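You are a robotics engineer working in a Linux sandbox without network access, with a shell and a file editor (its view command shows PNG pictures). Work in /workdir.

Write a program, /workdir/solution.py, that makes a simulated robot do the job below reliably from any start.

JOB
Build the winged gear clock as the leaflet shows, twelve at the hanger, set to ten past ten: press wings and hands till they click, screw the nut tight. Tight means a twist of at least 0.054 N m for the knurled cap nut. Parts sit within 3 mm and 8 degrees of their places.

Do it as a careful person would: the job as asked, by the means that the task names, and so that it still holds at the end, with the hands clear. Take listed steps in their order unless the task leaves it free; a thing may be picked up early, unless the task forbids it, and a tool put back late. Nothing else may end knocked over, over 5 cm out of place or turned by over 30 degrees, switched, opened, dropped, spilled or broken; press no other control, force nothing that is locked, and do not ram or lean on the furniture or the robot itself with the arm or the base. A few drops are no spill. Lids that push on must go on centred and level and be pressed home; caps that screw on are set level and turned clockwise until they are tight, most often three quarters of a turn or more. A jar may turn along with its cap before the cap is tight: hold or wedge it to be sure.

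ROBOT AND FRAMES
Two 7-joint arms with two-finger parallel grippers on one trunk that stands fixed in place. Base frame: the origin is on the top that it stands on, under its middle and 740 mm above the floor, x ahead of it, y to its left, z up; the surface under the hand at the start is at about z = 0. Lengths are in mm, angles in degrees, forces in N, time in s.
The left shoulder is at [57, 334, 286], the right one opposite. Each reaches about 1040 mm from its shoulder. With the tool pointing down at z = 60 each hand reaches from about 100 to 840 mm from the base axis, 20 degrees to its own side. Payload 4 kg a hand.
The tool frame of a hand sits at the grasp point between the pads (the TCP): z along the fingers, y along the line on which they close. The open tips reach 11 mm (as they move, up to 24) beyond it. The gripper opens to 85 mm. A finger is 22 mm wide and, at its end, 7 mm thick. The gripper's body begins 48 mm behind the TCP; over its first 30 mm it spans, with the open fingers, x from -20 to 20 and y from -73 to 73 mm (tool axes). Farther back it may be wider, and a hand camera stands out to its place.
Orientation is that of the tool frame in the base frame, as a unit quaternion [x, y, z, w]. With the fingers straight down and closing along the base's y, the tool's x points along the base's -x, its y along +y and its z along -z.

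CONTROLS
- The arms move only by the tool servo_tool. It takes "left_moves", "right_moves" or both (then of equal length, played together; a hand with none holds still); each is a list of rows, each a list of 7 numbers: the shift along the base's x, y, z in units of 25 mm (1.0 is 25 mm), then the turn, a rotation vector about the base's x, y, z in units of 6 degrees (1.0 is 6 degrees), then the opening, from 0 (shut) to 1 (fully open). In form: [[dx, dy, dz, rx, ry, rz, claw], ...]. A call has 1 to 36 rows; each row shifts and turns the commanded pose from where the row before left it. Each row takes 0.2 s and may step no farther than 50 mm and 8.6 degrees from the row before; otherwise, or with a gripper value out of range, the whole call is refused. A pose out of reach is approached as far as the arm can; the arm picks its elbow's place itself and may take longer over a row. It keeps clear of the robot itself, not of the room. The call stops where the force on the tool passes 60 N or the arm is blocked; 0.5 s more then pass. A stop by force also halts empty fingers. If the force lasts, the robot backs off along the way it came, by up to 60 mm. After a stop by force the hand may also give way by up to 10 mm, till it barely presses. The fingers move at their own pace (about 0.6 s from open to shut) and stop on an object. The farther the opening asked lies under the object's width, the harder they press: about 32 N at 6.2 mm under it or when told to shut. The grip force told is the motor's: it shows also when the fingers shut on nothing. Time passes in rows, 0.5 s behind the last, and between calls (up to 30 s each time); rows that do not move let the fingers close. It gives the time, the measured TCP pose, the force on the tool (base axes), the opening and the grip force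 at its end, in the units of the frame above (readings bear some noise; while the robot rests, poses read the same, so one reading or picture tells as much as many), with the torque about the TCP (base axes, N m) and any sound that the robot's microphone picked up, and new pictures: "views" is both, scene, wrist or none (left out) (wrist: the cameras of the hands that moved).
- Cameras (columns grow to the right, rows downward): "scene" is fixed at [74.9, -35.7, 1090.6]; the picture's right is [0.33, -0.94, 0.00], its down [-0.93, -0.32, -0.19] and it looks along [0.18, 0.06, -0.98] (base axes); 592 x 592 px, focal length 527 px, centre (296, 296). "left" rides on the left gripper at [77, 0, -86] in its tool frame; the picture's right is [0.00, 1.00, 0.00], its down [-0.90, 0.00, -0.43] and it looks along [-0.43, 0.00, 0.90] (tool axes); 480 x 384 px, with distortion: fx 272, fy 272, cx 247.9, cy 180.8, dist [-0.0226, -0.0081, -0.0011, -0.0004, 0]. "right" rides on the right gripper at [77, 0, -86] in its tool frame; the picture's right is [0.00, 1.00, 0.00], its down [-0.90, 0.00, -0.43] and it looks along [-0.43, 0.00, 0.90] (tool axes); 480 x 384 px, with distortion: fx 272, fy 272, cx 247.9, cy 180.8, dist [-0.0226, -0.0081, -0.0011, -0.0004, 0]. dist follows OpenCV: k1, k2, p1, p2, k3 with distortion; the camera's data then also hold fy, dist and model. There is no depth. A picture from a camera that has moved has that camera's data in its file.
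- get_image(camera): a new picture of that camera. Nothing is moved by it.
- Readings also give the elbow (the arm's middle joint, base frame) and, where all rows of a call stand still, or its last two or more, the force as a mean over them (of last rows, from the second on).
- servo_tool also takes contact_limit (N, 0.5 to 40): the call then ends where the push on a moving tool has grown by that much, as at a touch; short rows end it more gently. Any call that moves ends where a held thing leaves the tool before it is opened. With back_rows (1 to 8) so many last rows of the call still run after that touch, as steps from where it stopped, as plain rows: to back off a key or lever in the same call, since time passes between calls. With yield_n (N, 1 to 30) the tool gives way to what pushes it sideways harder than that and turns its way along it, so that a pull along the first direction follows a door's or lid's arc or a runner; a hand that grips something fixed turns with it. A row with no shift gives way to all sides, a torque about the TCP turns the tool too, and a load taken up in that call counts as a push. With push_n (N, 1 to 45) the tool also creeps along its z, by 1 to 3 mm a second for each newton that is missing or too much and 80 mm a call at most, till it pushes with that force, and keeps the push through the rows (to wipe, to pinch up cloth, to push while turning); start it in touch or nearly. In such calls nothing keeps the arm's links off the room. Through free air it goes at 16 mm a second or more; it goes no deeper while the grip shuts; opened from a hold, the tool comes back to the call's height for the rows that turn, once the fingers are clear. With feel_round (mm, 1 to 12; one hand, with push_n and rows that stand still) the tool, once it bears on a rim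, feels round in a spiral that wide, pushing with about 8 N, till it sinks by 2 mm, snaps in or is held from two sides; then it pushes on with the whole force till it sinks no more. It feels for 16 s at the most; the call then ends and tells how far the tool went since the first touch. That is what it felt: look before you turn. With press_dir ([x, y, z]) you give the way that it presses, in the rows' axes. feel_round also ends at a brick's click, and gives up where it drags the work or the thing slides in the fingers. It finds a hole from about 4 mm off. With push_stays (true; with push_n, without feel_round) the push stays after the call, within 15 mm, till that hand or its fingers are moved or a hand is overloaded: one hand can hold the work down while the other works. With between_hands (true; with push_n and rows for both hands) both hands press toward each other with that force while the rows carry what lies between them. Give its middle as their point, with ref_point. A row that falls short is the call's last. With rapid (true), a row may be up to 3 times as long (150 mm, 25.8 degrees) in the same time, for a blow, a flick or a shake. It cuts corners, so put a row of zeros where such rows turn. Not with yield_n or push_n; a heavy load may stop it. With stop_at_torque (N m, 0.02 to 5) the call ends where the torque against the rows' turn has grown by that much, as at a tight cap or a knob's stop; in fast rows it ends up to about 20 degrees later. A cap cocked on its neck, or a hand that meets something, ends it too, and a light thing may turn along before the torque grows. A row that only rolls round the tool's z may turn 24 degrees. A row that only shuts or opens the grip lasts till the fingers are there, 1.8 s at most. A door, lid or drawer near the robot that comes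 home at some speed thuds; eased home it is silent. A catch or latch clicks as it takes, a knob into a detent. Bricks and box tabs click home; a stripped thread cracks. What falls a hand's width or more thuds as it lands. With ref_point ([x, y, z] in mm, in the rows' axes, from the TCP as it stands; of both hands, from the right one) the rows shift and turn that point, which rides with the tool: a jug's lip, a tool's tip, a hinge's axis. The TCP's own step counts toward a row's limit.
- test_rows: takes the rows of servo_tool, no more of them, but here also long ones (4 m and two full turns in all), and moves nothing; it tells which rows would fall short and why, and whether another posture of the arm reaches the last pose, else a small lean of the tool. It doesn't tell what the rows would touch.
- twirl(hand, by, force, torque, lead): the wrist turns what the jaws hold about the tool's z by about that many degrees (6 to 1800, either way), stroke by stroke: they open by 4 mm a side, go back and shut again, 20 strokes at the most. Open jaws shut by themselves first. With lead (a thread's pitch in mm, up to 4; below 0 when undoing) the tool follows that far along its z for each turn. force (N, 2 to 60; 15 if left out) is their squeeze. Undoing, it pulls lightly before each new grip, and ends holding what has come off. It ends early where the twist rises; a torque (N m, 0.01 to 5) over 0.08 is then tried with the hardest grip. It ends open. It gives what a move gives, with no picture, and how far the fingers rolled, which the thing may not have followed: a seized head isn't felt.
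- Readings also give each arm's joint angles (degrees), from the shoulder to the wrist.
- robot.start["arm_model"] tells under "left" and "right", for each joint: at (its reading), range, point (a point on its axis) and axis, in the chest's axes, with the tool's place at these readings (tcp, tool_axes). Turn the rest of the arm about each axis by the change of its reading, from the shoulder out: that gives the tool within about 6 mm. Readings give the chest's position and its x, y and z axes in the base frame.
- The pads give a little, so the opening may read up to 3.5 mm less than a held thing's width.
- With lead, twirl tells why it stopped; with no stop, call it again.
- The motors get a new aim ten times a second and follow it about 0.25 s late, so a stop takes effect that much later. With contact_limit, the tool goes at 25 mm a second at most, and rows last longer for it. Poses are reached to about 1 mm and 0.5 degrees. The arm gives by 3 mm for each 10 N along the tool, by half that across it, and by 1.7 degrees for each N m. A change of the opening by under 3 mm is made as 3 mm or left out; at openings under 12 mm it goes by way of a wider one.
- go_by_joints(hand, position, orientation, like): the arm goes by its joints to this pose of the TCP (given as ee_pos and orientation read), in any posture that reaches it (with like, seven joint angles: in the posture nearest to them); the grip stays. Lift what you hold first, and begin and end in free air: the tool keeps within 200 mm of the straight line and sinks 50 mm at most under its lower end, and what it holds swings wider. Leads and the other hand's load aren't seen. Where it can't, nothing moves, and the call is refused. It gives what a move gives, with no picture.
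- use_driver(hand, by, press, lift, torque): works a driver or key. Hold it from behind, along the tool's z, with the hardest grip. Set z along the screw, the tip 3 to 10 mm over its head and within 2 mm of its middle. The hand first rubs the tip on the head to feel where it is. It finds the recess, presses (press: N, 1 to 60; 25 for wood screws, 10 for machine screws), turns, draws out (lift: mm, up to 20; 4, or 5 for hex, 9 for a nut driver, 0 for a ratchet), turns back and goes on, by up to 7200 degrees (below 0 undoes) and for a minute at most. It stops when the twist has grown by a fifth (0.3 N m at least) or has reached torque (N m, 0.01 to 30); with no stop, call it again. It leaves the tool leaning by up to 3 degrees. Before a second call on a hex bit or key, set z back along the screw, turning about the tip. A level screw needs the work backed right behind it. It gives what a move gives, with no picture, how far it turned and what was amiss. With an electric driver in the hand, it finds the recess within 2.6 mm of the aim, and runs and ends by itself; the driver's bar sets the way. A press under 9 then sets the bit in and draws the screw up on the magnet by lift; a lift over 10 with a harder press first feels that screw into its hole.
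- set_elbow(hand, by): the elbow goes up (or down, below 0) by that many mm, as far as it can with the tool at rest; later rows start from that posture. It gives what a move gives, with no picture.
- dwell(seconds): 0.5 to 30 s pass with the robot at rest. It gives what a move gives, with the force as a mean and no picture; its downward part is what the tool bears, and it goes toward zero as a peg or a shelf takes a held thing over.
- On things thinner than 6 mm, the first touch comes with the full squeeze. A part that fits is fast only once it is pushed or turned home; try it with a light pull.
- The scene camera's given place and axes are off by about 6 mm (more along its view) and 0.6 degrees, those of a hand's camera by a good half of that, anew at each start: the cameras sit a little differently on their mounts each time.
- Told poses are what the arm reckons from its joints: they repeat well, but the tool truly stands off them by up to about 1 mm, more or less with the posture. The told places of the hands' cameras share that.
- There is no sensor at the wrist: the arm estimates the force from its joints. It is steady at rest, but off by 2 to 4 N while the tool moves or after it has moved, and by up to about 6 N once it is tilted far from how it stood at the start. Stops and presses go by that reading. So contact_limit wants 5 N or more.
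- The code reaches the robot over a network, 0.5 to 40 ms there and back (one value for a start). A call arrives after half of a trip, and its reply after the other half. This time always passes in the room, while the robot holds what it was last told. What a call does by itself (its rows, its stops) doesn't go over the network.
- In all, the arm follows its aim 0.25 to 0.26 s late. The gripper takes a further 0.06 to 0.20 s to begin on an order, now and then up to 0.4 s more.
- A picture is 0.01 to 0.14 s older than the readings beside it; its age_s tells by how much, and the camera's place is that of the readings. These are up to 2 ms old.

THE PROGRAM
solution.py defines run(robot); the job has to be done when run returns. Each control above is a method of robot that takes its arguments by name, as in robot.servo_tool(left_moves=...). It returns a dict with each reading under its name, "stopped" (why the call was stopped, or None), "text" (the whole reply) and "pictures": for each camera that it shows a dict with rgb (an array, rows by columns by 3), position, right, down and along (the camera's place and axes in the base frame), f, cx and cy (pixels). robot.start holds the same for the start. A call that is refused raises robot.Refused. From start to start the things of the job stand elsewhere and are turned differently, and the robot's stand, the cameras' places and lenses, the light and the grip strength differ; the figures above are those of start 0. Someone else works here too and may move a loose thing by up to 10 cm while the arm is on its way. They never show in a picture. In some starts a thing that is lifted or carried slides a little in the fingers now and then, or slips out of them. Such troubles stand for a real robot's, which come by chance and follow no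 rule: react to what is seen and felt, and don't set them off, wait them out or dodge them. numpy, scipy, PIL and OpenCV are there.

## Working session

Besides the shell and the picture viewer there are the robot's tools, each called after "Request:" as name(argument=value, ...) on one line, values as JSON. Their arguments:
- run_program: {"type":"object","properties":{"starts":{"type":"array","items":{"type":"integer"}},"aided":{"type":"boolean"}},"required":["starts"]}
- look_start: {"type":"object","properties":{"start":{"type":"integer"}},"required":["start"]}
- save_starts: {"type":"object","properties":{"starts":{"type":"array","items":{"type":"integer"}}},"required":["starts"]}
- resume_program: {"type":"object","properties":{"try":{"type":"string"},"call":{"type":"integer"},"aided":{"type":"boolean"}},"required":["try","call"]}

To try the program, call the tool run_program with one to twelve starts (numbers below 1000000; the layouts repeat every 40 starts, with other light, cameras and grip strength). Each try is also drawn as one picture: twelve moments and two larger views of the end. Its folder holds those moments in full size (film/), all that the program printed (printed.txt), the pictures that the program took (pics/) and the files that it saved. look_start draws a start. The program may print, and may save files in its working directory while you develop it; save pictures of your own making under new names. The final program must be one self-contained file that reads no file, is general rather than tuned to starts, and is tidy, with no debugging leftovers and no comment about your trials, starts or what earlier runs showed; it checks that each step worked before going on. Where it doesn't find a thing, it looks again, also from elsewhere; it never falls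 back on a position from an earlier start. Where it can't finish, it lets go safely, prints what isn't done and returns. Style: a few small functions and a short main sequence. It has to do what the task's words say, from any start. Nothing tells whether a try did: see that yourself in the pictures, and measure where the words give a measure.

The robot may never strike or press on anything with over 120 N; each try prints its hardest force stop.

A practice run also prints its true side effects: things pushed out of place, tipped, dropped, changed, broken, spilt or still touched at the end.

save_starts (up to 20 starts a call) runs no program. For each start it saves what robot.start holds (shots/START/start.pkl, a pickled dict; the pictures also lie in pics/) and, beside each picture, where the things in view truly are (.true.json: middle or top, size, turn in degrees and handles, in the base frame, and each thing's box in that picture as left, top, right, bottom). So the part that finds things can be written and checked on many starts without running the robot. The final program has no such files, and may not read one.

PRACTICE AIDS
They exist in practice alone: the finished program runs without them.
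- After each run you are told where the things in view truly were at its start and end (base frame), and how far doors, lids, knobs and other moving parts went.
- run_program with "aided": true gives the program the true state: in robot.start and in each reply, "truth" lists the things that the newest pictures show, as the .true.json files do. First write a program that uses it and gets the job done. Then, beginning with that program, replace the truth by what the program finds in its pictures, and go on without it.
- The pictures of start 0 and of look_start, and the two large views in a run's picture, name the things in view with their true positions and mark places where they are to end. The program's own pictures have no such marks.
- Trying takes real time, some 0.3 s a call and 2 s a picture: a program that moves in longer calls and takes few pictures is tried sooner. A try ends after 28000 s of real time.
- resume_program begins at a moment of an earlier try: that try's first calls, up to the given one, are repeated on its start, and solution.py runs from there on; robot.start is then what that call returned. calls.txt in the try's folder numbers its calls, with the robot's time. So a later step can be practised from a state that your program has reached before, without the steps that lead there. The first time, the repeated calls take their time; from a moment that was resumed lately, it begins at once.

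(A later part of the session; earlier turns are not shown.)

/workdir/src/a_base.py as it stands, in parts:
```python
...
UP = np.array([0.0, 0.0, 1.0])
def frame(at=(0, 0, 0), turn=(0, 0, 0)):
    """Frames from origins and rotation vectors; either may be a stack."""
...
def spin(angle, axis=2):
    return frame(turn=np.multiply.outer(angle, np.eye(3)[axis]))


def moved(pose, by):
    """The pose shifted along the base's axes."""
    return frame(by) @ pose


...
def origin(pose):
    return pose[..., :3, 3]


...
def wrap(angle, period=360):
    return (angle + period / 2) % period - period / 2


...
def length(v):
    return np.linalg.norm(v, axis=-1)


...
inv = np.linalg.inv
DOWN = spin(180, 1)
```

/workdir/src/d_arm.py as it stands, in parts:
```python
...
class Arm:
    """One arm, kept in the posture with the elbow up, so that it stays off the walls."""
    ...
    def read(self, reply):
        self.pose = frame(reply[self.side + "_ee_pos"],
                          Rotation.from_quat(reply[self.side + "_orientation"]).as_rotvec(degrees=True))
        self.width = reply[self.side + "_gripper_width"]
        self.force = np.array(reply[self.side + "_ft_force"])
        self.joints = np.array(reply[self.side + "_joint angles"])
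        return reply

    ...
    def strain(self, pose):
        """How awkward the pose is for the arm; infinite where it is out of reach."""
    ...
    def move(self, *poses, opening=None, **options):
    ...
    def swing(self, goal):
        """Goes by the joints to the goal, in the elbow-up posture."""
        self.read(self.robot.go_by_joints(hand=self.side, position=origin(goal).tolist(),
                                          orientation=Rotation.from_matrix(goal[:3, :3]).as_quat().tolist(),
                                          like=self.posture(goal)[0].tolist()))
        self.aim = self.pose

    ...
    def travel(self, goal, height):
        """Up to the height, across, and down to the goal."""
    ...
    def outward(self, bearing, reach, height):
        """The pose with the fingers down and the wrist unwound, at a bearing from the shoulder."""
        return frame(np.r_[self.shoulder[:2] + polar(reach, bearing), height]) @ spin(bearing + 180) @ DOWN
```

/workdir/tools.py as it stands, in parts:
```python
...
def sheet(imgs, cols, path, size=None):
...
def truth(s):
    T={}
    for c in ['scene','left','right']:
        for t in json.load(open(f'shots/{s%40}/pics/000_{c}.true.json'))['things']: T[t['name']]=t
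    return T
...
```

```bash
cd /workdir; cat body.py; cat tools.py; cat ba.py
```

```text
import pickle
def run(robot):
    arms=[Arm(robot,'left'),Arm(robot,'right')]
    L,R=arms
    T={t['name']:t for t in robot.start['truth']}
    log=[]
    def I(v): return np.round(v).astype(int).tolist()
    def go(A,name,goal,h):
        try: A.travel(goal,h)
        except robot.Refused as e: print('REFUSED',name,A.side,I(origin(goal)),I(A.posture(goal)[0]),e); return
        q=A.posture(goal)[0]
        if abs(A.joints-q).max()>20 or length(origin(A.pose)-origin(goal))>1.5: print(name,A.side,I(origin(goal)),'err',np.round(origin(A.pose)-origin(goal),1),'q',I(q),'dq',I(A.joints-q))
    def shot(A,name):
        r=robot.get_image(camera=A.side)
        log.append(dict(name=name,side=A.side,pic=r['pictures'][A.side],pose=A.pose,joints=A.joints,width=A.width,truth=r['truth']))
        T.update({t['name']:t for t in r['truth']})
    park={L:L.outward(0,330,430),R:R.outward(-70,300,400)}
    at={}
    def use(A):
        B=L if A is R else R
        if length(origin(B.aim)-origin(park[B]))>5: go(B,'park',park[B],200)
    def view(name,target,dist,pitches,avoid=None,side=None):
        best=(np.inf,)
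        for A in arms:
            if side and A.side!=side: continue
            for yaw in range(0,360,15):
                for pitch in pitches:
                    P=spin(yaw)@spin(pitch,1)@DOWN
                    C=P@CAMERA
                    P=moved(P,target-dist*C[:3,2]-origin(C))
                    c=A.strain(P)+abs(pitch-pitches[0])/15+length(origin(P)-A.shoulder)/300+(A.side!=at.get('side'))*.5+abs(wrap(yaw-yaw_of(A.aim@DOWN)))/200
                    if origin(P@CAMERA)[0]>500: c+=3
                    if avoid is not None and C[:3,2]@avoid>np.cos(np.radians(28)): c+=20
                    if c<best[0]: best=(c,A,P)
        if best[0]==np.inf: print('no view',name); return None
        _,A,P=best; use(A); at['side']=A.side
        go(A,name,P,80 if name in at.get('last','') else 110); at['last']=name; shot(A,name)
        return (P@CAMERA)[:3,2]
    for A in arms:
        A.move(moved(A.aim,[min(0,380-A.aim[0,3]),0,400-A.aim[2,3]]))
    for A in (R,L):
        A.swing(park[A])
    for A,ys in ((L,(330,40)),(R,(-560,-260))):
        use(A)
        for k,y in enumerate(ys):
            for x,yaw in [(310,180),(440,180)][::1 if k==0 else -1]:
                P=frame([x,y,260])@spin(yaw)@spin(0 if x<400 else 12,1)@DOWN
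                go(A,'survey',P,250); shot(A,'survey')
    t=T['clock plaque']; c=np.array(t['centre'])+spin(t['yaw'])[:3,:3]@[0,-9.5,-10]
    for A in (R,L):
        use(A)
        for roll,pitch,d in ((-130,0,210),(-45,0,260),(45,12,200),(130,0,210)):
            best=(np.inf,)
            b=np.degrees(np.arctan2(*(c-A.shoulder)[1::-1]))
            for out in (0,10,-10,20,-20,30):
                P=spin(b)@spin(out,1)@spin(180-roll)@spin(pitch,1)@DOWN; C=P@CAMERA
                P=moved(P,c-d*C[:3,2]-origin(C)); k=A.strain(P)+abs(out)/10
                if k<best[0]: best=(k,P)
            if best[0]<np.inf: go(A,'plaque',best[1],110); shot(A,'plaque')
        at['side']=A.side
    for n in ['numeral ring','left wing','right wing','copper gear','small black gear','verdigris gear','hour hand','large brass gear','steel gear','knurled cap nut','minute hand']:
        if n not in T: print('missing',n); continue
        d=250 if 'ring' in n else 175
        v=view(n,np.array(T[n]['centre']),d,(0,12,-12,24,-24))
        view(n,np.array(T[n]['centre']),d,(0,12,-12,24,-24),avoid=v,side=at['side'])
    pickle.dump(log,open('log.pkl','wb'))
import numpy as np, cv2, json, pickle, glob
def sheet(imgs, cols, path, size=None):
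    if size: imgs=[cv2.resize(i,size,interpolation=cv2.INTER_AREA if size[0]<i.shape[1] else cv2.INTER_CUBIC) for i in imgs]
    h=max(i.shape[0] for i in imgs); w=max(i.shape[1] for i in imgs)
    rows=(len(imgs)+cols-1)//cols
    S=np.zeros((rows*h,cols*w,3),np.uint8)
    for k,i in enumerate(imgs):
        if i.ndim==2: i=cv2.cvtColor(i,cv2.COLOR_GRAY2BGR)
        S[k//cols*h:k//cols*h+i.shape[0],k%cols*w:k%cols*w+i.shape[1]]=i
    cv2.imwrite(path,S)
def project(pic, P):
    P=np.asarray(P,float)-np.asarray(pic['position'])
    x=P@np.asarray(pic['right']); y=P@np.asarray(pic['down']); z=P@np.asarray(pic['along'])
    x=x/z; y=y/z
    if 'dist' in pic:
        k1,k2,p1,p2,k3=pic['dist']; r2=x*x+y*y; g=1+k1*r2+k2*r2*r2+k3*r2**3
        x,y=x*g+2*p1*x*y+p2*(r2+2*x*x), y*g+p1*(r2+2*y*y)+2*p2*x*y
    return np.stack([pic['f']*x+pic['cx'], pic.get('fy',pic['f'])*y+pic['cy']],-1)
def crop(pic,P,h=60,z=3,gamma=0.7):
    u,v=project(pic,P)
    M=np.array([[z,0,(h-u)*z],[0,z,(h-v)*z]])
    im=cv2.warpAffine(pic['rgb'][:,:,::-1].copy(),M,(int(2*h*z),int(2*h*z)),flags=cv2.INTER_CUBIC)
    return (255*(im/255.)**gamma).astype(np.uint8)
def truth(s):
    T={}
    for c in ['scene','left','right']:
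        for t in json.load(open(f'shots/{s%40}/pics/000_{c}.true.json'))['things']: T[t['name']]=t
    return T
from scipy.spatial.transform import Rotation as Rot
def rz(a): return Rot.from_euler('z', a, degrees=True).as_matrix()
def rectify(pic,o,R,h,res,z=0):
    g=np.arange(-h,h,res)+res/2
    X,Y=np.meshgrid(g,-g)
    P=np.stack([X,Y,np.full_like(X,z)],-1)@R.T+o
    uv=project(pic,P).astype(np.float32)-0.5
    return cv2.remap(pic['rgb'][:,:,::-1].copy(),uv[...,0],uv[...,1],cv2.INTER_CUBIC)
def grid(im,h,res,step=10):
    im=im.copy()
    for k in np.arange(-int(h/step)*step,h,step):
        c=int((k+h)/res)
        col=(0,0,255) if k==0 else (255,128,0)
        o=im.copy(); cv2.line(o,(c,0),(c,im.shape[0]),col,1); cv2.line(o,(0,c),(im.shape[1],c),col,1)
        im=cv2.addWeighted(im,.6,o,.4,0)
    return im
def elevation(pic,foot,w=10,z0=10,z1=70,res=0.1,gamma=.7):
    d=np.asarray(foot)-pic['position']; d[2]=0; d/=np.linalg.norm(d); r=np.array([d[1],-d[0],0])
    U,Z=np.meshgrid(np.arange(-w,w,res)+res/2,np.arange(z1,z0,-res)-res/2)
    P=np.array([foot[0],foot[1],0])+U[...,None]*r+Z[...,None]*np.array([0,0,1.])
    uv=project(pic,P).astype(np.float32)-.5
    im=cv2.remap(pic['rgb'][:,:,::-1].copy(),uv[...,0],uv[...,1],cv2.INTER_CUBIC)
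    im=(255*(im/255.)**gamma).astype(np.uint8)
    for z in range(int(z0),int(z1)):
        y=int((z1-z)/res); cv2.line(im,(0,y),(14 if z%5==0 else 6,y),(0,0,255),1)
        if z%5==0: cv2.putText(im,str(z),(16,y+4),0,.4,(0,0,255))
    for u in range(-int(w),int(w)+1): c=int((u+w)/res); cv2.line(im,(c,0),(c,14 if u%5==0 else 6),(255,0,0),1)
    cv2.line(im,(int(w/res),0),(int(w/res),im.shape[0]),(255,0,0),1)
    return im
def campic(pic,d):
    Rc=np.stack([pic['right'],pic['down'],pic['along']],1)
    p=pic['position']+Rc@d[:3]; Rc=Rc@Rot.from_rotvec(np.radians(d[3:])).as_matrix()
    return dict(pic,position=p,right=Rc[:,0],down=Rc[:,1],along=Rc[:,2])
from tools import *
from scipy.optimize import least_squares
from scipy.ndimage import map_coordinates, gaussian_filter1d
log=pickle.load(open('runs/005_start4/log.pkl','rb'))[:13]
def campic(pic,d,e=np.zeros(6)):
    Rc=np.stack([pic['right'],pic['down'],pic['along']],1)
    p=pic['position']+Rc@(d[:3]+e[:3]); Rc=Rc@Rot.from_rotvec(np.radians(d[3:]+e[3:])).as_matrix()
    return dict(pic,position=p,right=Rc[:,0],down=Rc[:,1],along=Rc[:,2])
# geom: 5 circles (x,y,r), dial r, dial z, plaque r, plaque z, ear x,y,r
g0=np.array([-29.5,17.5,23,31,18,20,-3.5,38,16,0,-38,17,27.5,-32,13.5, 59,22, 86,18, 98,5,22.])
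def model(g):
    P=[];N=[];K=[]
    def arc(x,y,r,z,k,a0=0,a1=360,n=40):
        a=np.radians(np.linspace(a0,a1,n,endpoint=False)); d=np.stack([np.cos(a),np.sin(a),0*a],1)
        P.append(d*r+[x,y,z]);N.append(d);K.append(np.full(n,k))
    for i in range(5): arc(*g[3*i:3*i+3],g[16],0)
    arc(0,0,g[15],g[16],1,n=90)
    arc(0,0,g[17],g[18],2,25,155,40);arc(0,0,g[17],g[18],2,200,340,40)
    arc(g[19],g[20],g[21],g[18],2,-80,80,20);arc(-g[19],g[20],g[21],g[18],2,100,260,20)
    return np.concatenate(P),np.concatenate(N),np.concatenate(K)
nv=len(log)
x=np.concatenate([[316,69.6,-48],np.zeros(6),g0,np.zeros(6*nv)])
def proj(x,i):
    P,N,K=model(x[9:31]); R=rz(x[2]); o=np.array([x[0],x[1],0])
    pic=campic(log[i]['pic'],x[3:9],x[31+6*i:37+6*i])
    W=P@R.T+o; T=np.cross([0,0,1],N)@R.T
    uv=project(pic,W); t=project(pic,W+.1*T)-uv; n=np.stack([-t[:,1],t[:,0]],1); n/=np.linalg.norm(n,axis=1)[:,None]
    s=np.sign(((project(pic,W+.1*N@R.T)-uv)*n).sum(1)); n*=s[:,None]
    away=((W-pic['position'])*(N@R.T)).sum(1)>0
    return uv,n,K,away
for rng in (9,6,4,3,2,2):
    obs=[]
    for i in range(nv):
        uv,n,K,away=proj(x,i)
        G=log[i]['pic']['rgb'].astype(float).mean(2)
        s=np.arange(-rng-3,rng+3.01,.25)
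        q=uv[:,None]+n[:,None]*s[None,:,None]-.5
        prof=map_coordinates(G,[q[...,1],q[...,0]],order=3,mode='nearest')
        d1=gaussian_filter1d(prof,2,order=1)*4; d2=gaussian_filter1d(prof,3,order=2)*16
        sc=np.where(K[:,None]==0,d2,np.where(K[:,None]==1,-d1,d1))[:,12:-12]; ss=s[12:-12]
        j=sc.argmax(1); jj=np.clip(j,1,len(ss)-2); r=np.arange(len(j))
        a,b,c=sc[r,jj-1],sc[r,jj],sc[r,jj+1]
        off=ss[jj]+.25*np.clip((a-c)/(2*(a-2*b+c)-1e-9),-1,1)
        ok=(j==jj)&(b>3)&((K==0)|away)&(prof.min(1)>25)
        obs.append((uv+n*off[:,None],n,ok))
    def res(x):
        r=[((proj(x,i)[0]-m)*n).sum(1)[ok]/.3 for i,(m,n,ok) in enumerate(obs)]
        e=x[31:].reshape(-1,6)/np.array([.3,.3,.3,.06,.06,.06])
        return np.concatenate(r+[e.ravel(),x[3:6]/3,x[6:9]/.4])
    o=least_squares(res,x,loss='soft_l1',max_nfev=12); x=o.x
    print(rng,np.median(abs(o.fun))*.3,len(o.fun))
np.set_printoptions(precision=2,suppress=True,linewidth=150)
print(x[:9]);print(x[9:24].reshape(5,3),x[24:31]);print(x[31:].reshape(-1,6))
c=x[9:24].reshape(5,3); print(np.hypot(c[:,0],c[:,1]),np.degrees(np.arctan2(c[:,1],c[:,0])))
pickle.dump((x,[campic(log[i]['pic'],x[3:9],x[31+6*i:37+6*i]) for i in range(nv)]),open('ba4.pkl','wb'))
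```

View /workdir/start0/pics/000_scene.png

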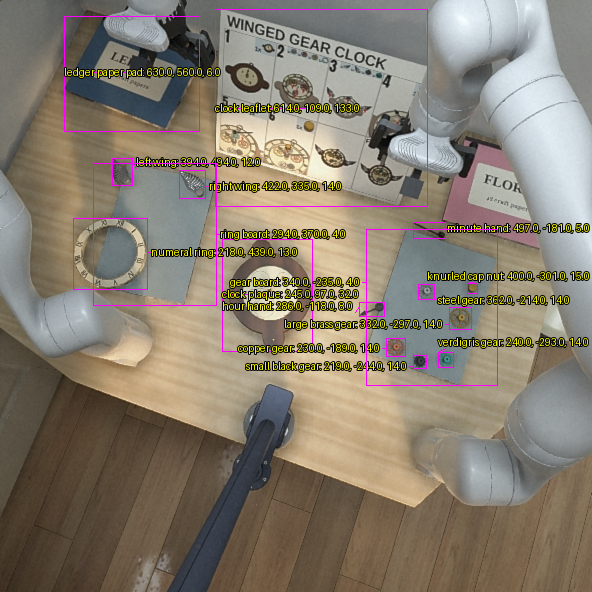

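```bash
cd /workdir; cat > sh1.py <<'E'
from tools import *
import sys
log=pickle.load(open(sys.argv[1]+'/log.pkl','rb'))
names=sys.argv[2].split(',')
ims=[l['pic']['rgb'][:,:,::-1].copy() for l in log if any(n in l['name'] for n in names)]
sheet(ims,4,'v/s.png')
E
python sh1.py runs/008_start0 survey; python - <<'E'
import pickle
log=pickle.load(open('/workdir/runs/008_start0/log.pkl','rb'))
for t in log[3]['truth']: print(t)
E
```

```text
{'name': 'clock plaque', 'centre': [245.0, 97.0, 32.0], 'size': [236.0, 189.0, 64.0], 'yaw': 28.0, 'tilt': 0, 'foot_top_z': [0.0, 64.0]}
{'name': 'numeral ring', 'centre': [218.0, 439.0, 13.0], 'size': [152.0, 152.0, 11.0], 'yaw': -86.0, 'tilt': 0, 'foot_top_z': [8.0, 19.0]}
{'name': 'large brass gear', 'centre': [332.0, -297.0, 14.0], 'size': [43.0, 43.0, 12.0], 'yaw': 14.0, 'tilt': 0, 'foot_top_z': [8.0, 20.0]}
{'name': 'copper gear', 'centre': [230.0, -189.0, 14.0], 'size': [37.0, 37.0, 12.0], 'yaw': 2.0, 'tilt': 0, 'foot_top_z': [8.0, 20.0]}
{'name': 'steel gear', 'centre': [362.0, -214.0, 14.0], 'size': [31.0, 31.0, 12.0], 'yaw': -90.0, 'tilt': 0, 'foot_top_z': [8.0, 20.0]}
{'name': 'verdigris gear', 'centre': [240.0, -293.0, 14.0], 'size': [29.0, 29.0, 12.0], 'yaw': -90.0, 'tilt': 0, 'foot_top_z': [8.0, 20.0]}
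{'name': 'small black gear', 'centre': [219.0, -244.0, 14.0], 'size': [25.0, 25.0, 12.0], 'yaw': -147.0, 'tilt': 0, 'foot_top_z': [8.0, 20.0]}
{'name': 'hour hand', 'centre': [286.0, -118.0, 8.0], 'size': [18.0, 55.0, 8.0], 'yaw': 40.0, 'tilt': 12, 'foot_top_z': [-1.0, 18.0]}
{'name': 'minute hand', 'centre': [497.0, -181.0, 5.0], 'size': [15.0, 74.0, 8.0], 'yaw': -99.0, 'tilt': 90, 'foot_top_z': [-6.0, 16.0]}
{'name': 'left wing', 'centre': [394.0, 494.0, 12.0], 'size': [67.0, 61.0, 12.0], 'yaw': -87.0, 'tilt': 12, 'foot_top_z': [-1.0, 25.0]}
{'name': 'right wing', 'centre': [422.0, 335.0, 14.0], 'size': [67.0, 61.0, 12.0], 'yaw': 23.0, 'tilt': 0, 'foot_top_z': [8.0, 20.0]}
{'name': 'knurled cap nut', 'centre': [400.0, -301.0, 15.0], 'size': [18.0, 18.0, 13.0], 'yaw': -171.0, 'tilt': 0, 'foot_top_z': [8.0, 21.0]}
{'name': 'clock leaflet', 'centre': [614.0, 109.0, 133.0], 'size': [420.0, 193.0, 265.0], 'yaw': -88.0, 'tilt': 0, 'foot_top_z': [0.0, 265.0]}
{'name': 'gear board', 'centre': [340.0, -235.0, 4.0], 'size': [200.0, 280.0, 8.0], 'yaw': -90.0, 'tilt': 0, 'foot_top_z': [0.0, 8.0]}
{'name': 'ring board', 'centre': [294.0, 370.0, 4.0], 'size': [200.0, 280.0, 8.0], 'yaw': -83.0, 'tilt': 0, 'foot_top_z': [0.0, 8.0]}
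```

View /workdir/v/s.png

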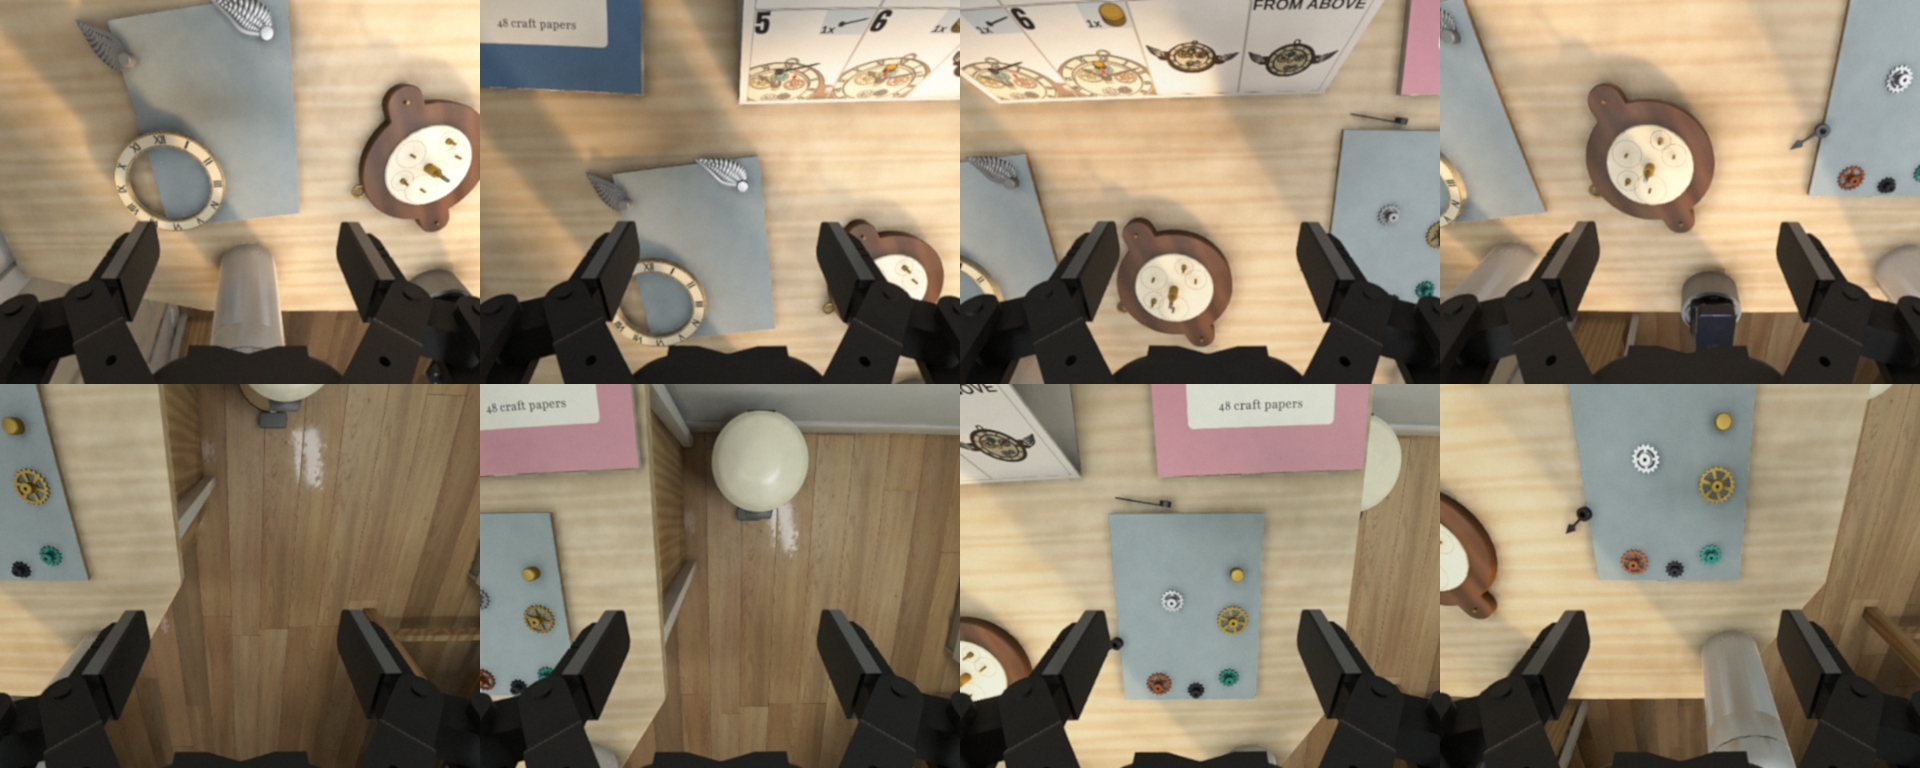

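```bash
cd /workdir; python - <<'E'
from tools import *
for s in range(40):
    T=truth(s)
    parts=[t for n,t in T.items() if any(k in n for k in ('gear','wing','hand','nut','numeral')) and 'board' not in n]
    p=T.get('clock plaque')
    print(s,len(parts),p and (p['centre'][:2],p['yaw']),[(t['name'].split()[-2],t['tilt']) for t in parts if t['tilt']>0])
E
```

```text
0 11 ([245.0, 97.0], 28.0) [('hour', 12), ('minute', 90), ('left', 12)]
1 11 ([241.0, 62.0], 32.0) [('minute', 90)]
2 10 ([230.0, -142.0], 78.0) [('numeral', 6), ('left', 8)]
3 11 ([287.0, -235.0], -99.0) [('numeral', 6), ('minute', 12)]
4 11 ([323.0, 76.0], -48.0) []
5 11 ([293.0, -238.0], 56.0) [('right', 17), ('cap', 90)]
6 11 ([358.0, -233.0], -123.0) []
7 11 ([351.0, 99.0], 46.0) [('verdigris', 18), ('left', 17)]
8 11 ([349.0, -256.0], -162.0) [('minute', 7)]
9 11 ([270.0, -248.0], -74.0) []
10 11 ([300.0, -177.0], 19.0) [('copper', 20)]
11 11 ([355.0, -242.0], -172.0) []
12 11 ([259.0, 47.0], -159.0) [('brass', 13)]
13 11 ([255.0, 82.0], -55.0) [('brass', 20)]
14 11 ([298.0, 100.0], 80.0) [('minute', 8), ('left', 8)]
15 11 ([267.0, -228.0], -160.0) [('numeral', 6), ('verdigris', 18), ('hour', 19)]
16 11 ([368.0, 134.0], 174.0) [('brass', 13), ('cap', 90)]
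17 11 ([302.0, -238.0], -77.0) [('verdigris', 30), ('minute', 27), ('left', 9)]
18 11 ([299.0, 61.0], 1.0) [('copper', 26), ('cap', 90)]
19 11 ([283.0, 92.0], -122.0) [('numeral', 6), ('copper', 15), ('cap', 90)]
20 11 ([272.0, -252.0], 140.0) [('verdigris', 25)]
21 9 ([213.0, 113.0], 136.0) [('numeral', 6)]
22 11 ([325.0, -273.0], -173.0) [('hour', 90), ('left', 8)]
23 11 ([304.0, -241.0], 51.0) [('numeral', 5), ('cap', 86)]
24 11 ([200.0, -6.0], -170.0) [('copper', 20)]
25 11 ([360.0, -248.0], 22.0) []
26 11 ([354.0, -226.0], 17.0) [('left', 20)]
27 11 ([242.0, -237.0], 76.0) [('brass', 16)]
28 11 ([300.0, 86.0], -43.0) [('verdigris', 22)]
29 11 ([277.0, 82.0], -42.0) [('numeral', 6)]
30 11 ([254.0, -215.0], -177.0) [('left', 9), ('cap', 90)]
31 11 ([350.0, -244.0], -74.0) [('numeral', 6)]
32 11 ([267.0, 89.0], 158.0) [('left', 10), ('right', 12)]
33 11 ([255.0, 165.0], 22.0) []
34 11 ([268.0, 95.0], 138.0) [('copper', 21), ('minute', 9)]
35 11 ([285.0, 77.0], -136.0) []
36 11 ([279.0, 87.0], -77.0) []
37 11 ([274.0, 66.0], 155.0) [('brass', 15), ('hour', 90), ('cap', 86)]
38 11 ([287.0, 50.0], -144.0) [('verdigris', 33), ('minute', 3)]
39 11 ([257.0, 122.0], -102.0) [('numeral', 6)]
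```

```bash
cd /workdir; cat > mech.py <<'E'

import pickle
def tipz(w): return 24.3-57*(1-np.cos(np.arcsin((w/2-6)/57)))
def run(robot):
    np.set_printoptions(precision=1,suppress=True)
    arms=[Arm(robot,'left'),Arm(robot,'right')]
    L,R=arms
    T={t['name']:t for t in robot.start['truth']}
    log=[]
    def shot(A,name):
        r=robot.get_image(camera=A.side)
        log.append(dict(name=name,side=A.side,pic=r['pictures'][A.side],pose=A.pose,joints=A.joints,width=A.width,truth=r['truth']))
        T.update({t['name']:t for t in r['truth']})
        pickle.dump(log,open('log.pkl','wb'))
    park={L:L.outward(0,330,430),R:R.outward(-70,300,400)}
    def use(A):
        B=L if A is R else R
        if length(origin(B.aim)-origin(park[B]))>5: B.travel(park[B],200)
    for A in arms: A.move(moved(A.aim,[min(0,380-A.aim[0,3]),0,400-A.aim[2,3]]))
    for A in (R,L): A.swing(park[A])
    def body(n,off,h):
        t=T[n]; return frame(t['centre'])@spin(t['yaw'])@frame([off[0],off[1],-h/2])
    def plaque(): return body('clock plaque',(0,-9.5),64)
    def say(tag,A,r): print('  ',tag,origin(A.pose),'F',A.force,'w',A.width,'|',r['stopped'],'|',[l for l in r['text'].split('\n') if not l.startswith(('left_','right_','time','chest'))])
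    PARTS=[('steel gear',(0,0),12,7,(-.1,-36.2,22),0,90),('copper gear',(0,0),12,7,(29.6,17.05,22),0,72),('large brass gear',(0,0),12,7,(-27.9,16.05,22),0,60),
      ('numeral ring',(0,0),11,0,(0,0,18),0,360),
      ('left wing',(26.3,-16),12,7.6,(-98,6,18),0,360),('right wing',(-26.3,-16),12,7.6,(98,6,18),0,360),
      ('small black gear',(0,0),12,7,(25.9,-30.7,26),0,30),('verdigris gear',(0,0),12,7,(-3.1,36.2,26),0,90),
      ('hour hand',(0,-18.5),8,9,(0,0,39),55,360),('minute hand',(0,-29.5),8,7.5,(0,0,47),-60,360),('knurled cap nut',(0,0),13,9,(0,0,55),0,30)]
    for n,off,h,r,at,yaw,sym in PARTS:
        print(n)
        best=(np.inf,)
        src=body(n,off,h); dst=plaque()@frame(at)@spin(yaw)
        for A in arms:
            for g in range(0,360,5):
                if 'ring' in n:
                    if not(70<g<108 or 195<g<235 or 305<g<350): continue
                    Gs=[spin(g)@frame([67,0,3+tipz(17)])@spin(s)@DOWN for s in (90,-90)]
                else: Gs=[spin(g)@frame([0,0,(4.5 if 'gear' in n else 5.5 if 'wing' in n else 3)+tipz(2*r)])@DOWN]
                for G in Gs:
                  for k in range(0,360,sym):
                    c=A.strain(src@G)+A.strain(dst@spin(k)@G)
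                    if 'hand' in n: c+=abs(wrap(g-90,180))/10
                    if 'gear' in n: c+=abs(wrap(g+k-np.degrees(np.arctan2(at[1],at[0])),180))/60
                    if c<best[0]: best=(c,A,G,k)
        if best[0]==np.inf: print('unreachable'); continue
        _,A,G,k=best; use(A)
        w=17 if 'ring' in n else 2*r
        A.travel(moved(src@G,UP*70),130); A.move(opening=w+12); shot(A,n+' pre')
        src=body(n,off,h)
        A.move(moved(src@G,UP*10)); A.move(src@G,contact_limit=8)
        rep=A.move(opening=0); say('grip',A,rep)
        A.move(moved(A.aim,UP*80)); shot(A,n+' held')
        A.travel(moved(dst@spin(k)@G,UP*40),130); shot(A,n+' over')
        dst=plaque()@frame(at)@spin(yaw); goal=dst@spin(k)@G
        A.move(moved(goal,UP*20))
        rep=A.move(moved(goal,UP*-2),contact_limit=6); say('down goal %s'%origin(goal),A,rep); shot(A,n+' down')
        if A.pose[2,3]>goal[2,3]+2 and 'nut' not in n and 'ring' not in n:
            rep=A.move(push_n=12,feel_round=3); say('feel',A,rep); A.aim=A.pose
        if 'wing' in n or 'hand' in n:
            for f in (15,25,35,45):
                rep=A.move(*[A.aim]*6,push_n=f); say('push%d'%f,A,rep); A.aim=A.pose
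                if 'click' in rep['text']: break
        if 'nut' in n:
            rep=A.move(push_n=10,feel_round=3); say('feel',A,rep); A.aim=A.pose; shot(A,n+' felt')
            for i in range(2):
                rep=A.read(robot.twirl(hand=A.side,by=720,force=15,torque=.08,lead=.8)); say('twirl',A,rep); A.aim=A.pose; shot(A,n+' tw')
        A.move(opening=w+7); A.move(moved(A.aim,UP*80)); shot(A,n+' done')
        print('   ->',T[n],origin(inv(plaque())@body(n,off,h)),T['clock plaque']['centre'],T['clock plaque']['yaw'])
E
cat src/a_base.py src/d_arm.py mech.py > solution.py
```

```text
(no output)
```

Request:
run_program(starts=[36], aided=true)

```text
start 36: the program ran to its end; ended at 449 s after 258 calls; force stops 0; side effects: none; picture: runs/010_start36/film.png
truly, at the start (base frame, mm): clock plaque middle [279.0, 87.0, 32.0], turned -77.0 degrees; numeral ring middle [211.0, 373.0, 13.0], turned -180.0 degrees; large brass gear middle [304.0, -340.0, 14.0], turned -87.0 degrees; copper gear middle [188.0, -211.0, 14.0], turned -77.0 degrees; steel gear middle [331.0, -270.0, 14.0], turned 147.0 degrees; verdigris gear middle [228.0, -339.0, 14.0], turned -156.0 degrees; small black gear middle [201.0, -267.0, 14.0], turned -77.0 degrees; hour hand middle [249.0, -219.0, 12.0], turned -167.0 degrees; minute hand middle [347.0, -159.0, 12.0], turned 28.0 degrees; left wing middle [372.0, 458.0, 14.0], turned 100.0 degrees; right wing middle [421.0, 343.0, 14.0], turned -152.0 degrees; knurled cap nut middle [491.0, -228.0, 7.0], turned 149.0 degrees; gear board middle [299.0, -244.0, 4.0], turned -77.0 degrees; clock leaflet middle [611.0, 52.0, 133.0], turned -91.0 degrees; ring board middle [288.0, 391.0, 4.0], turned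 -89.0 degrees; floral paper pad middle [630.0, -325.0, 6.0], turned -88.0 degrees
truly, at the end (base frame, mm): clock plaque middle [274.0, 87.0, 32.0], turned -84.0 degrees; numeral ring middle [265.0, 85.0, 23.0], turned -83.0 degrees; large brass gear middle [279.0, 115.0, 28.0], turned -138.0 degrees; copper gear middle [286.0, 58.0, 28.0], turned -80.0 degrees; steel gear middle [230.0, 82.0, 28.0], turned -172.0 degrees; verdigris gear middle [301.0, 92.0, 32.0], turned -85.0 degrees; small black gear middle [238.0, 57.0, 32.0], turned -156.0 degrees; hour hand middle [268.0, 104.0, 43.0], turned -8.0 degrees; minute hand middle [259.0, 114.0, 50.0], turned 13.0 degrees; left wing middle [372.0, 458.0, 14.0], turned 100.0 degrees; right wing middle [298.0, -36.0, 24.0], turned -90.0 degrees; knurled cap nut middle [452.0, -173.0, 7.0], turned 138.0 degrees; clock leaflet middle [611.0, 52.0, 133.0], turned -91.0 degrees; ring board middle [288.0, 391.0, 4.0], turned -89.0 degrees; gear board middle [299.0, -244.0, 4.0], turned -77.0 degrees
llow a turn about the tool's z of: [290.0, -160.0]"]
   push45 [266.2  91.4  71.1] F [ -4.7 -12.9  44.9] w 14.4 | None | ["right joints allow a turn about the tool's z of: [290.0, -160.0]"]
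   feel [266.   86.3  71.3] F [2.  0.6 2.6] w 14.0 | stopped in row 1 (right hand): it sank and bears again, or is held from two sides; the commanded pose is now the measured one | ["right joints allow a turn about the tool's z of: [280.0, -170.0]", 'the right tool went since the first touch: [-0.3, -5.1, 0.3]', 'stopped in row 1 (right hand): it sank and bears again, or is held from two sides; the commanded pose is now the measured one']
   twirl [266.1  86.3  72.1] F [-0.1 -0.6  0.8] w 14.0 | it has come off its thread and is still held | ['heard: pop', 'fingers rolled: 1.0', 'strokes: 2', 'stopped: it has come off its thread and is still held']
   twirl [265.6  86.1  72.1] F [-0.1 -1.   2.4] w 22.0 | None | ['fingers rolled: 720.0', 'strokes: 5']
   -> {'name': 'minute hand', 'centre': [259.0, 114.0, 50.0], 'size': [15.0, 74.0, 8.0], 'yaw': 13.0, 'tilt': 6, 'foot_top_z': [43.0, 58.0]} [ 0.9  1.  46. ] [274.0, 87.0, 32.0] -84.0
knurled cap nut
   grip [ 490.8 -228.6   27.1] F [-0.1  0.2  2.3] w 0.0 | None | ["right joints allow a turn about the tool's z of: [240.0, -230.0]"]
   down goal [264.6  86.   82.2] [265.3  86.4  87.7] F [ 0.4 -1.1  4. ] w 0.0 | stopped in row 1 (right hand): the force on the tool changed by as much as was asked; the commanded pose now lies on the row's line, as far along as the tool got | ["right joints allow a turn about the tool's z of: [210.0, -240.0]", "stopped in row 1 (right hand): the force on the tool changed by as much as was asked; the commanded pose now lies on the row's line, as far along as the tool got"]
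   feel [266.   83.6  87.4] F [0.2 4.  9.1] w 0.0 | None | ["right joints allow a turn about the tool's z of: [210.0, -240.0]", 'the right tool went since the first touch: [0.8, -3.0, -0.1]']
   twirl [265.1  82.3  87.3] F [1.3 2.6 1.1] w 0.0 | the jaws are shut, and hold nothing | ['fingers rolled: 0.0', 'strokes: 0', 'stopped: the jaws are shut, and hold nothing']
   twirl [265.2  82.5  87.3] F [1.3 2.8 0.8] w 0.0 | the jaws are shut, and hold nothing | ['fingers rolled: 0.0', 'strokes: 0', 'stopped: the jaws are shut, and hold nothing']
   -> {'name': 'knurled cap nut', 'centre': [452.0, -173.0, 7.0], 'size': [18.0, 18.0, 13.0], 'yaw': 138.0, 'tilt': 0, 'foot_top_z': [0.0, 13.0]} [277.2 159.3   0.5] [274.0, 87.0, 32.0] -84.0
```

```bash
cd /workdir; sed -e "s/\"[a-z]* joints allow a turn[^\"]*\",\? \?//" runs/010_start36/printed.txt | cut -c1-330 | sed -e 's/stopped in row 1 ([a-z]* hand): //g; s/the force on the tool changed by as much as was asked; the commanded pose now lies on the row.s line, as far along as the tool got/CONTACT/g'
```

```text
steel gear
   grip [ 331.2 -270.1   37.6] F [ 3.  -0.1  0.5] w 14.0 | None | []
   down goal [234.4  76.8  50.8] [234.3  76.8  61.1] F [ 0.4  0.9 -1.3] w 14.0 | CONTACT | ["the force on the tool changed by as much as was asked;
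   feel [230.9  82.2  49.5] F [ 1.7 -0.5  0.4] w 14.0 | it sank and bears again, or is held from two sides; the commanded pose is now the measured one | ['the left tool went since the first touch: [-3.5, 5.8, -1.8]', 'it sank and bears again, or is held from two sides; 
   -> {'name': 'steel gear', 'centre': [231.0, 82.0, 28.0], 'size': [31.0, 31.0, 12.0], 'yaw': -168.0, 'tilt': 0, 'foot_top_z': [22.0, 34.0]} [ -0.5 -35.2  22. ] [275.0, 90.0, 32.0] -79.0
copper gear
   grip [ 188.  -210.6   37.7] F [1.5 1.3 0.4] w 13.7 | None | []
   down goal [288.1  62.4  50.8] [287.8  62.1  62.7] F [2.1 0.7 0.8] w 13.1 | CONTACT | ["the force on the tool changed by as much as was asked; th
   feel [289.7  62.8  51.4] F [ 1.  -0.1 -0.1] w 13.1 | it sank and bears again, or is held from two sides; the commanded pose is now the measured one | ['the left tool went since the first touch: [1.9, 1.0, -11.1]', 'it sank and bears again, or is held from two sides; 
   -> {'name': 'copper gear', 'centre': [289.0, 63.0, 28.0], 'size': [37.0, 37.0, 12.0], 'yaw': -74.0, 'tilt': 0, 'foot_top_z': [22.0, 34.0]} [29.2 18.1 22. ] [275.0, 90.0, 32.0] -79.0
large brass gear
   grip [ 304.4 -340.1   37.4] F [ 1.2  0.2 -0.5] w 13.7 | None | []
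   down goal [276.1 118.6  50.8] [276.9 118.3  51.5] F [ 2.4  1.3 -1.6] w 13.1 | CONTACT | ["the force on the tool changed by as much as was asked;
   -> {'name': 'large brass gear', 'centre': [277.0, 119.0, 28.0], 'size': [43.0, 43.0, 12.0], 'yaw': -133.0, 'tilt': 0, 'foot_top_z': [22.0, 34.0]} [-28.1  17.   22. ] [275.0, 90.0, 32.0] -79.0
numeral ring
   grip [221.9 306.7  34.6] F [ 2.9 -1.5  2.7] w 17.6 | None | []
   down goal [328.2 112.2  45.2] [327.9 112.   46.2] F [ 0.1 -0.3  4.5] w 17.6 | CONTACT | ["the force on the tool changed by as much as was aske
   -> {'name': 'numeral ring', 'centre': [266.0, 87.0, 23.0], 'size': [152.0, 152.0, 11.0], 'yaw': -78.0, 'tilt': 0, 'foot_top_z': [18.0, 29.0]} [ 1.2  0.1 17.5] [275.0, 90.0, 32.0] -79.0
left wing
unreachable
right wing
   grip [437.  369.1  38. ] F [ 2.   0.3 -0.9] w 16.0 | None | []
   down goal [290.3  -6.9  47.8] [290.7  -6.8  49.8] F [0.9 1.7 0.8] w 16.0 | CONTACT | ["the force on the tool changed by as much as was asked; th
   feel [291.   -6.9  49.2] F [4.9 6.8 8. ] w 16.0 | None | ['the left tool went since the first touch: [0.1, -0.1, -0.5]']
   push15 [290.9  -7.4  48.8] F [ 2.9  7.1 14.4] w 16.0 | None | []
   push25 [291.   -7.5  48.4] F [ 1.3  9.9 25.6] w 16.0 | None | []
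   push35 [290.8  -7.2  47.6] F [ 0.2 10.4 34.9] w 16.0 | None | ['heard: snap']
   push45 [290.8  -7.3  47.3] F [-1.3 12.9 45.8] w 16.0 | None | []
   -> {'name': 'right wing', 'centre': [309.0, -31.0, 24.0], 'size': [67.0, 61.0, 12.0], 'yaw': -86.0, 'tilt': 0, 'foot_top_z': [18.0, 30.0]} [97.1  7.8 18. ] [276.0, 90.0, 32.0] -80.0
small black gear
   grip [ 200.8 -267.2   37.3] F [1.3 1.3 1. ] w 13.7 | None | []
   down goal [240.9  57.5  54.8] [240.1  57.5  66.2] F [ 0.1  1.3 -0.2] w 13.7 | CONTACT | ["the force on the tool changed by as much as was asked;
   feel [242.7  58.6  54.7] F [ 0.7  0.9 -0.8] w 12.8 | it sank and bears again, or is held from two sides; the commanded pose is now the measured one | ['the left tool went since the first touch: [2.4, 0.9, -11.4]', 'it sank and bears again, or is held from two sides; 
   -> {'name': 'small black gear', 'centre': [243.0, 59.0, 32.0], 'size': [25.0, 25.0, 12.0], 'yaw': -152.0, 'tilt': 0, 'foot_top_z': [26.0, 38.0]} [ 24.8 -28.4  26. ] [276.0, 90.0, 32.0] -80.0
verdigris gear
   grip [ 227.7 -339.1   36.8] F [ 0.3 -0.1 -0.5] w 14.0 | None | []
   down goal [301.8  97.7  54.8] [301.7  97.8  55. ] F [1.1 0.8 0.1] w 14.0 | CONTACT | ["the force on the tool changed by as much as was asked; th
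   -> {'name': 'verdigris gear', 'centre': [302.0, 98.0, 32.0], 'size': [29.0, 29.0, 12.0], 'yaw': -81.0, 'tilt': 0, 'foot_top_z': [26.0, 38.0]} [-3.4 36.5 26. ] [276.0, 90.0, 32.0] -80.0
hour hand
   grip [ 244.8 -200.9   35.8] F [0.9 0.1 0.3] w 18.0 | None | []
   down goal [266.6  88.4  66.2] [266.2  88.2  75.5] F [ 2.1  0.4 -2.1] w 17.6 | CONTACT | ["the force on the tool changed by as much as was asked;
   feel [266.5  90.3  66.3] F [ 1.7 -0.4 -0.4] w 16.7 | it sank and bears again, or is held from two sides; the commanded pose is now the measured one | ['the left tool went since the first touch: [-0.4, 2.2, -1.5]', 'heard: snap', 'it sank and bears again, or is held f
   push15 [266.4  90.3  66.2] F [-0.5  2.  15. ] w 16.7 | None | []
   push25 [266.3  90.2  63.9] F [-1.4  4.3 23.1] w 16.7 | None | []
   push35 [265.9  89.4  49.6] F [-1.2  1.3 23.4] w 16.4 | None | []
   push45 [265.8  89.3  47.5] F [-3.5  6.5 44.4] w 16.4 | None | []
   -> {'name': 'hour hand', 'centre': [267.0, 109.0, 44.0], 'size': [18.0, 55.0, 8.0], 'yaw': -4.0, 'tilt': 0, 'foot_top_z': [40.0, 48.0]} [-0.   0.1 40. ] [275.0, 92.0, 32.0] -81.0
minute hand
   grip [ 360.7 -184.2   35.3] F [ 0.6 -0.3  4. ] w 14.8 | None | []
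   down goal [265.6  90.5  74.3] [266.2  90.4  75.7] F [-1.7  0.8  3.1] w 14.4 | CONTACT | ["the force on the tool changed by as much as was aske
   push15 [266.5  91.   74.7] F [-1.2 -2.9 15.4] w 14.4 | None | ['heard: snap, snap']
   push25 [266.5  91.   74.4] F [-2.4 -5.9 24.9] w 14.4 | None | []
   push35 [266.2  91.4  71.2] F [-3.3 -9.9 34.7] w 14.4 | None | []
   push45 [266.2  91.4  71.1] F [ -4.7 -12.9  44.9] w 14.4 | None | []
   feel [266.   86.3  71.3] F [2.  0.6 2.6] w 14.0 | it sank and bears again, or is held from two sides; the commanded pose is now the measured one | ['the right tool went since the first touch: [-0.3, -5.1, 0.3]', 'it sank and bears again, or is held from two sides; 
   twirl [266.1  86.3  72.1] F [-0.1 -0.6  0.8] w 14.0 | it has come off its thread and is still held | ['heard: pop', 'fingers rolled: 1.0', 'strokes: 2', 'stopped: it has come off its thread and is still held']
   twirl [265.6  86.1  72.1] F [-0.1 -1.   2.4] w 22.0 | None | ['fingers rolled: 720.0', 'strokes: 5']
   -> {'name': 'minute hand', 'centre': [259.0, 114.0, 50.0], 'size': [15.0, 74.0, 8.0], 'yaw': 13.0, 'tilt': 6, 'foot_top_z': [43.0, 58.0]} [ 0.9  1.  46. ] [274.0, 87.0, 32.0] -84.0
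knurled cap nut
   grip [ 490.8 -228.6   27.1] F [-0.1  0.2  2.3] w 0.0 | None | []
   down goal [264.6  86.   82.2] [265.3  86.4  87.7] F [ 0.4 -1.1  4. ] w 0.0 | CONTACT | ["the force on the tool changed by as much as was asked
   feel [266.   83.6  87.4] F [0.2 4.  9.1] w 0.0 | None | ['the right tool went since the first touch: [0.8, -3.0, -0.1]']
   twirl [265.1  82.3  87.3] F [1.3 2.6 1.1] w 0.0 | the jaws are shut, and hold nothing | ['fingers rolled: 0.0', 'strokes: 0', 'stopped: the jaws are shut, and hold nothing']
   twirl [265.2  82.5  87.3] F [1.3 2.8 0.8] w 0.0 | the jaws are shut, and hold nothing | ['fingers rolled: 0.0', 'strokes: 0', 'stopped: the jaws are shut, and hold nothing']
   -> {'name': 'knurled cap nut', 'centre': [452.0, -173.0, 7.0], 'size': [18.0, 18.0, 13.0], 'yaw': 138.0, 'tilt': 0, 'foot_top_z': [0.0, 13.0]} [277.2 159.3   0.5] [274.0, 87.0, 32.0] -84.0
```

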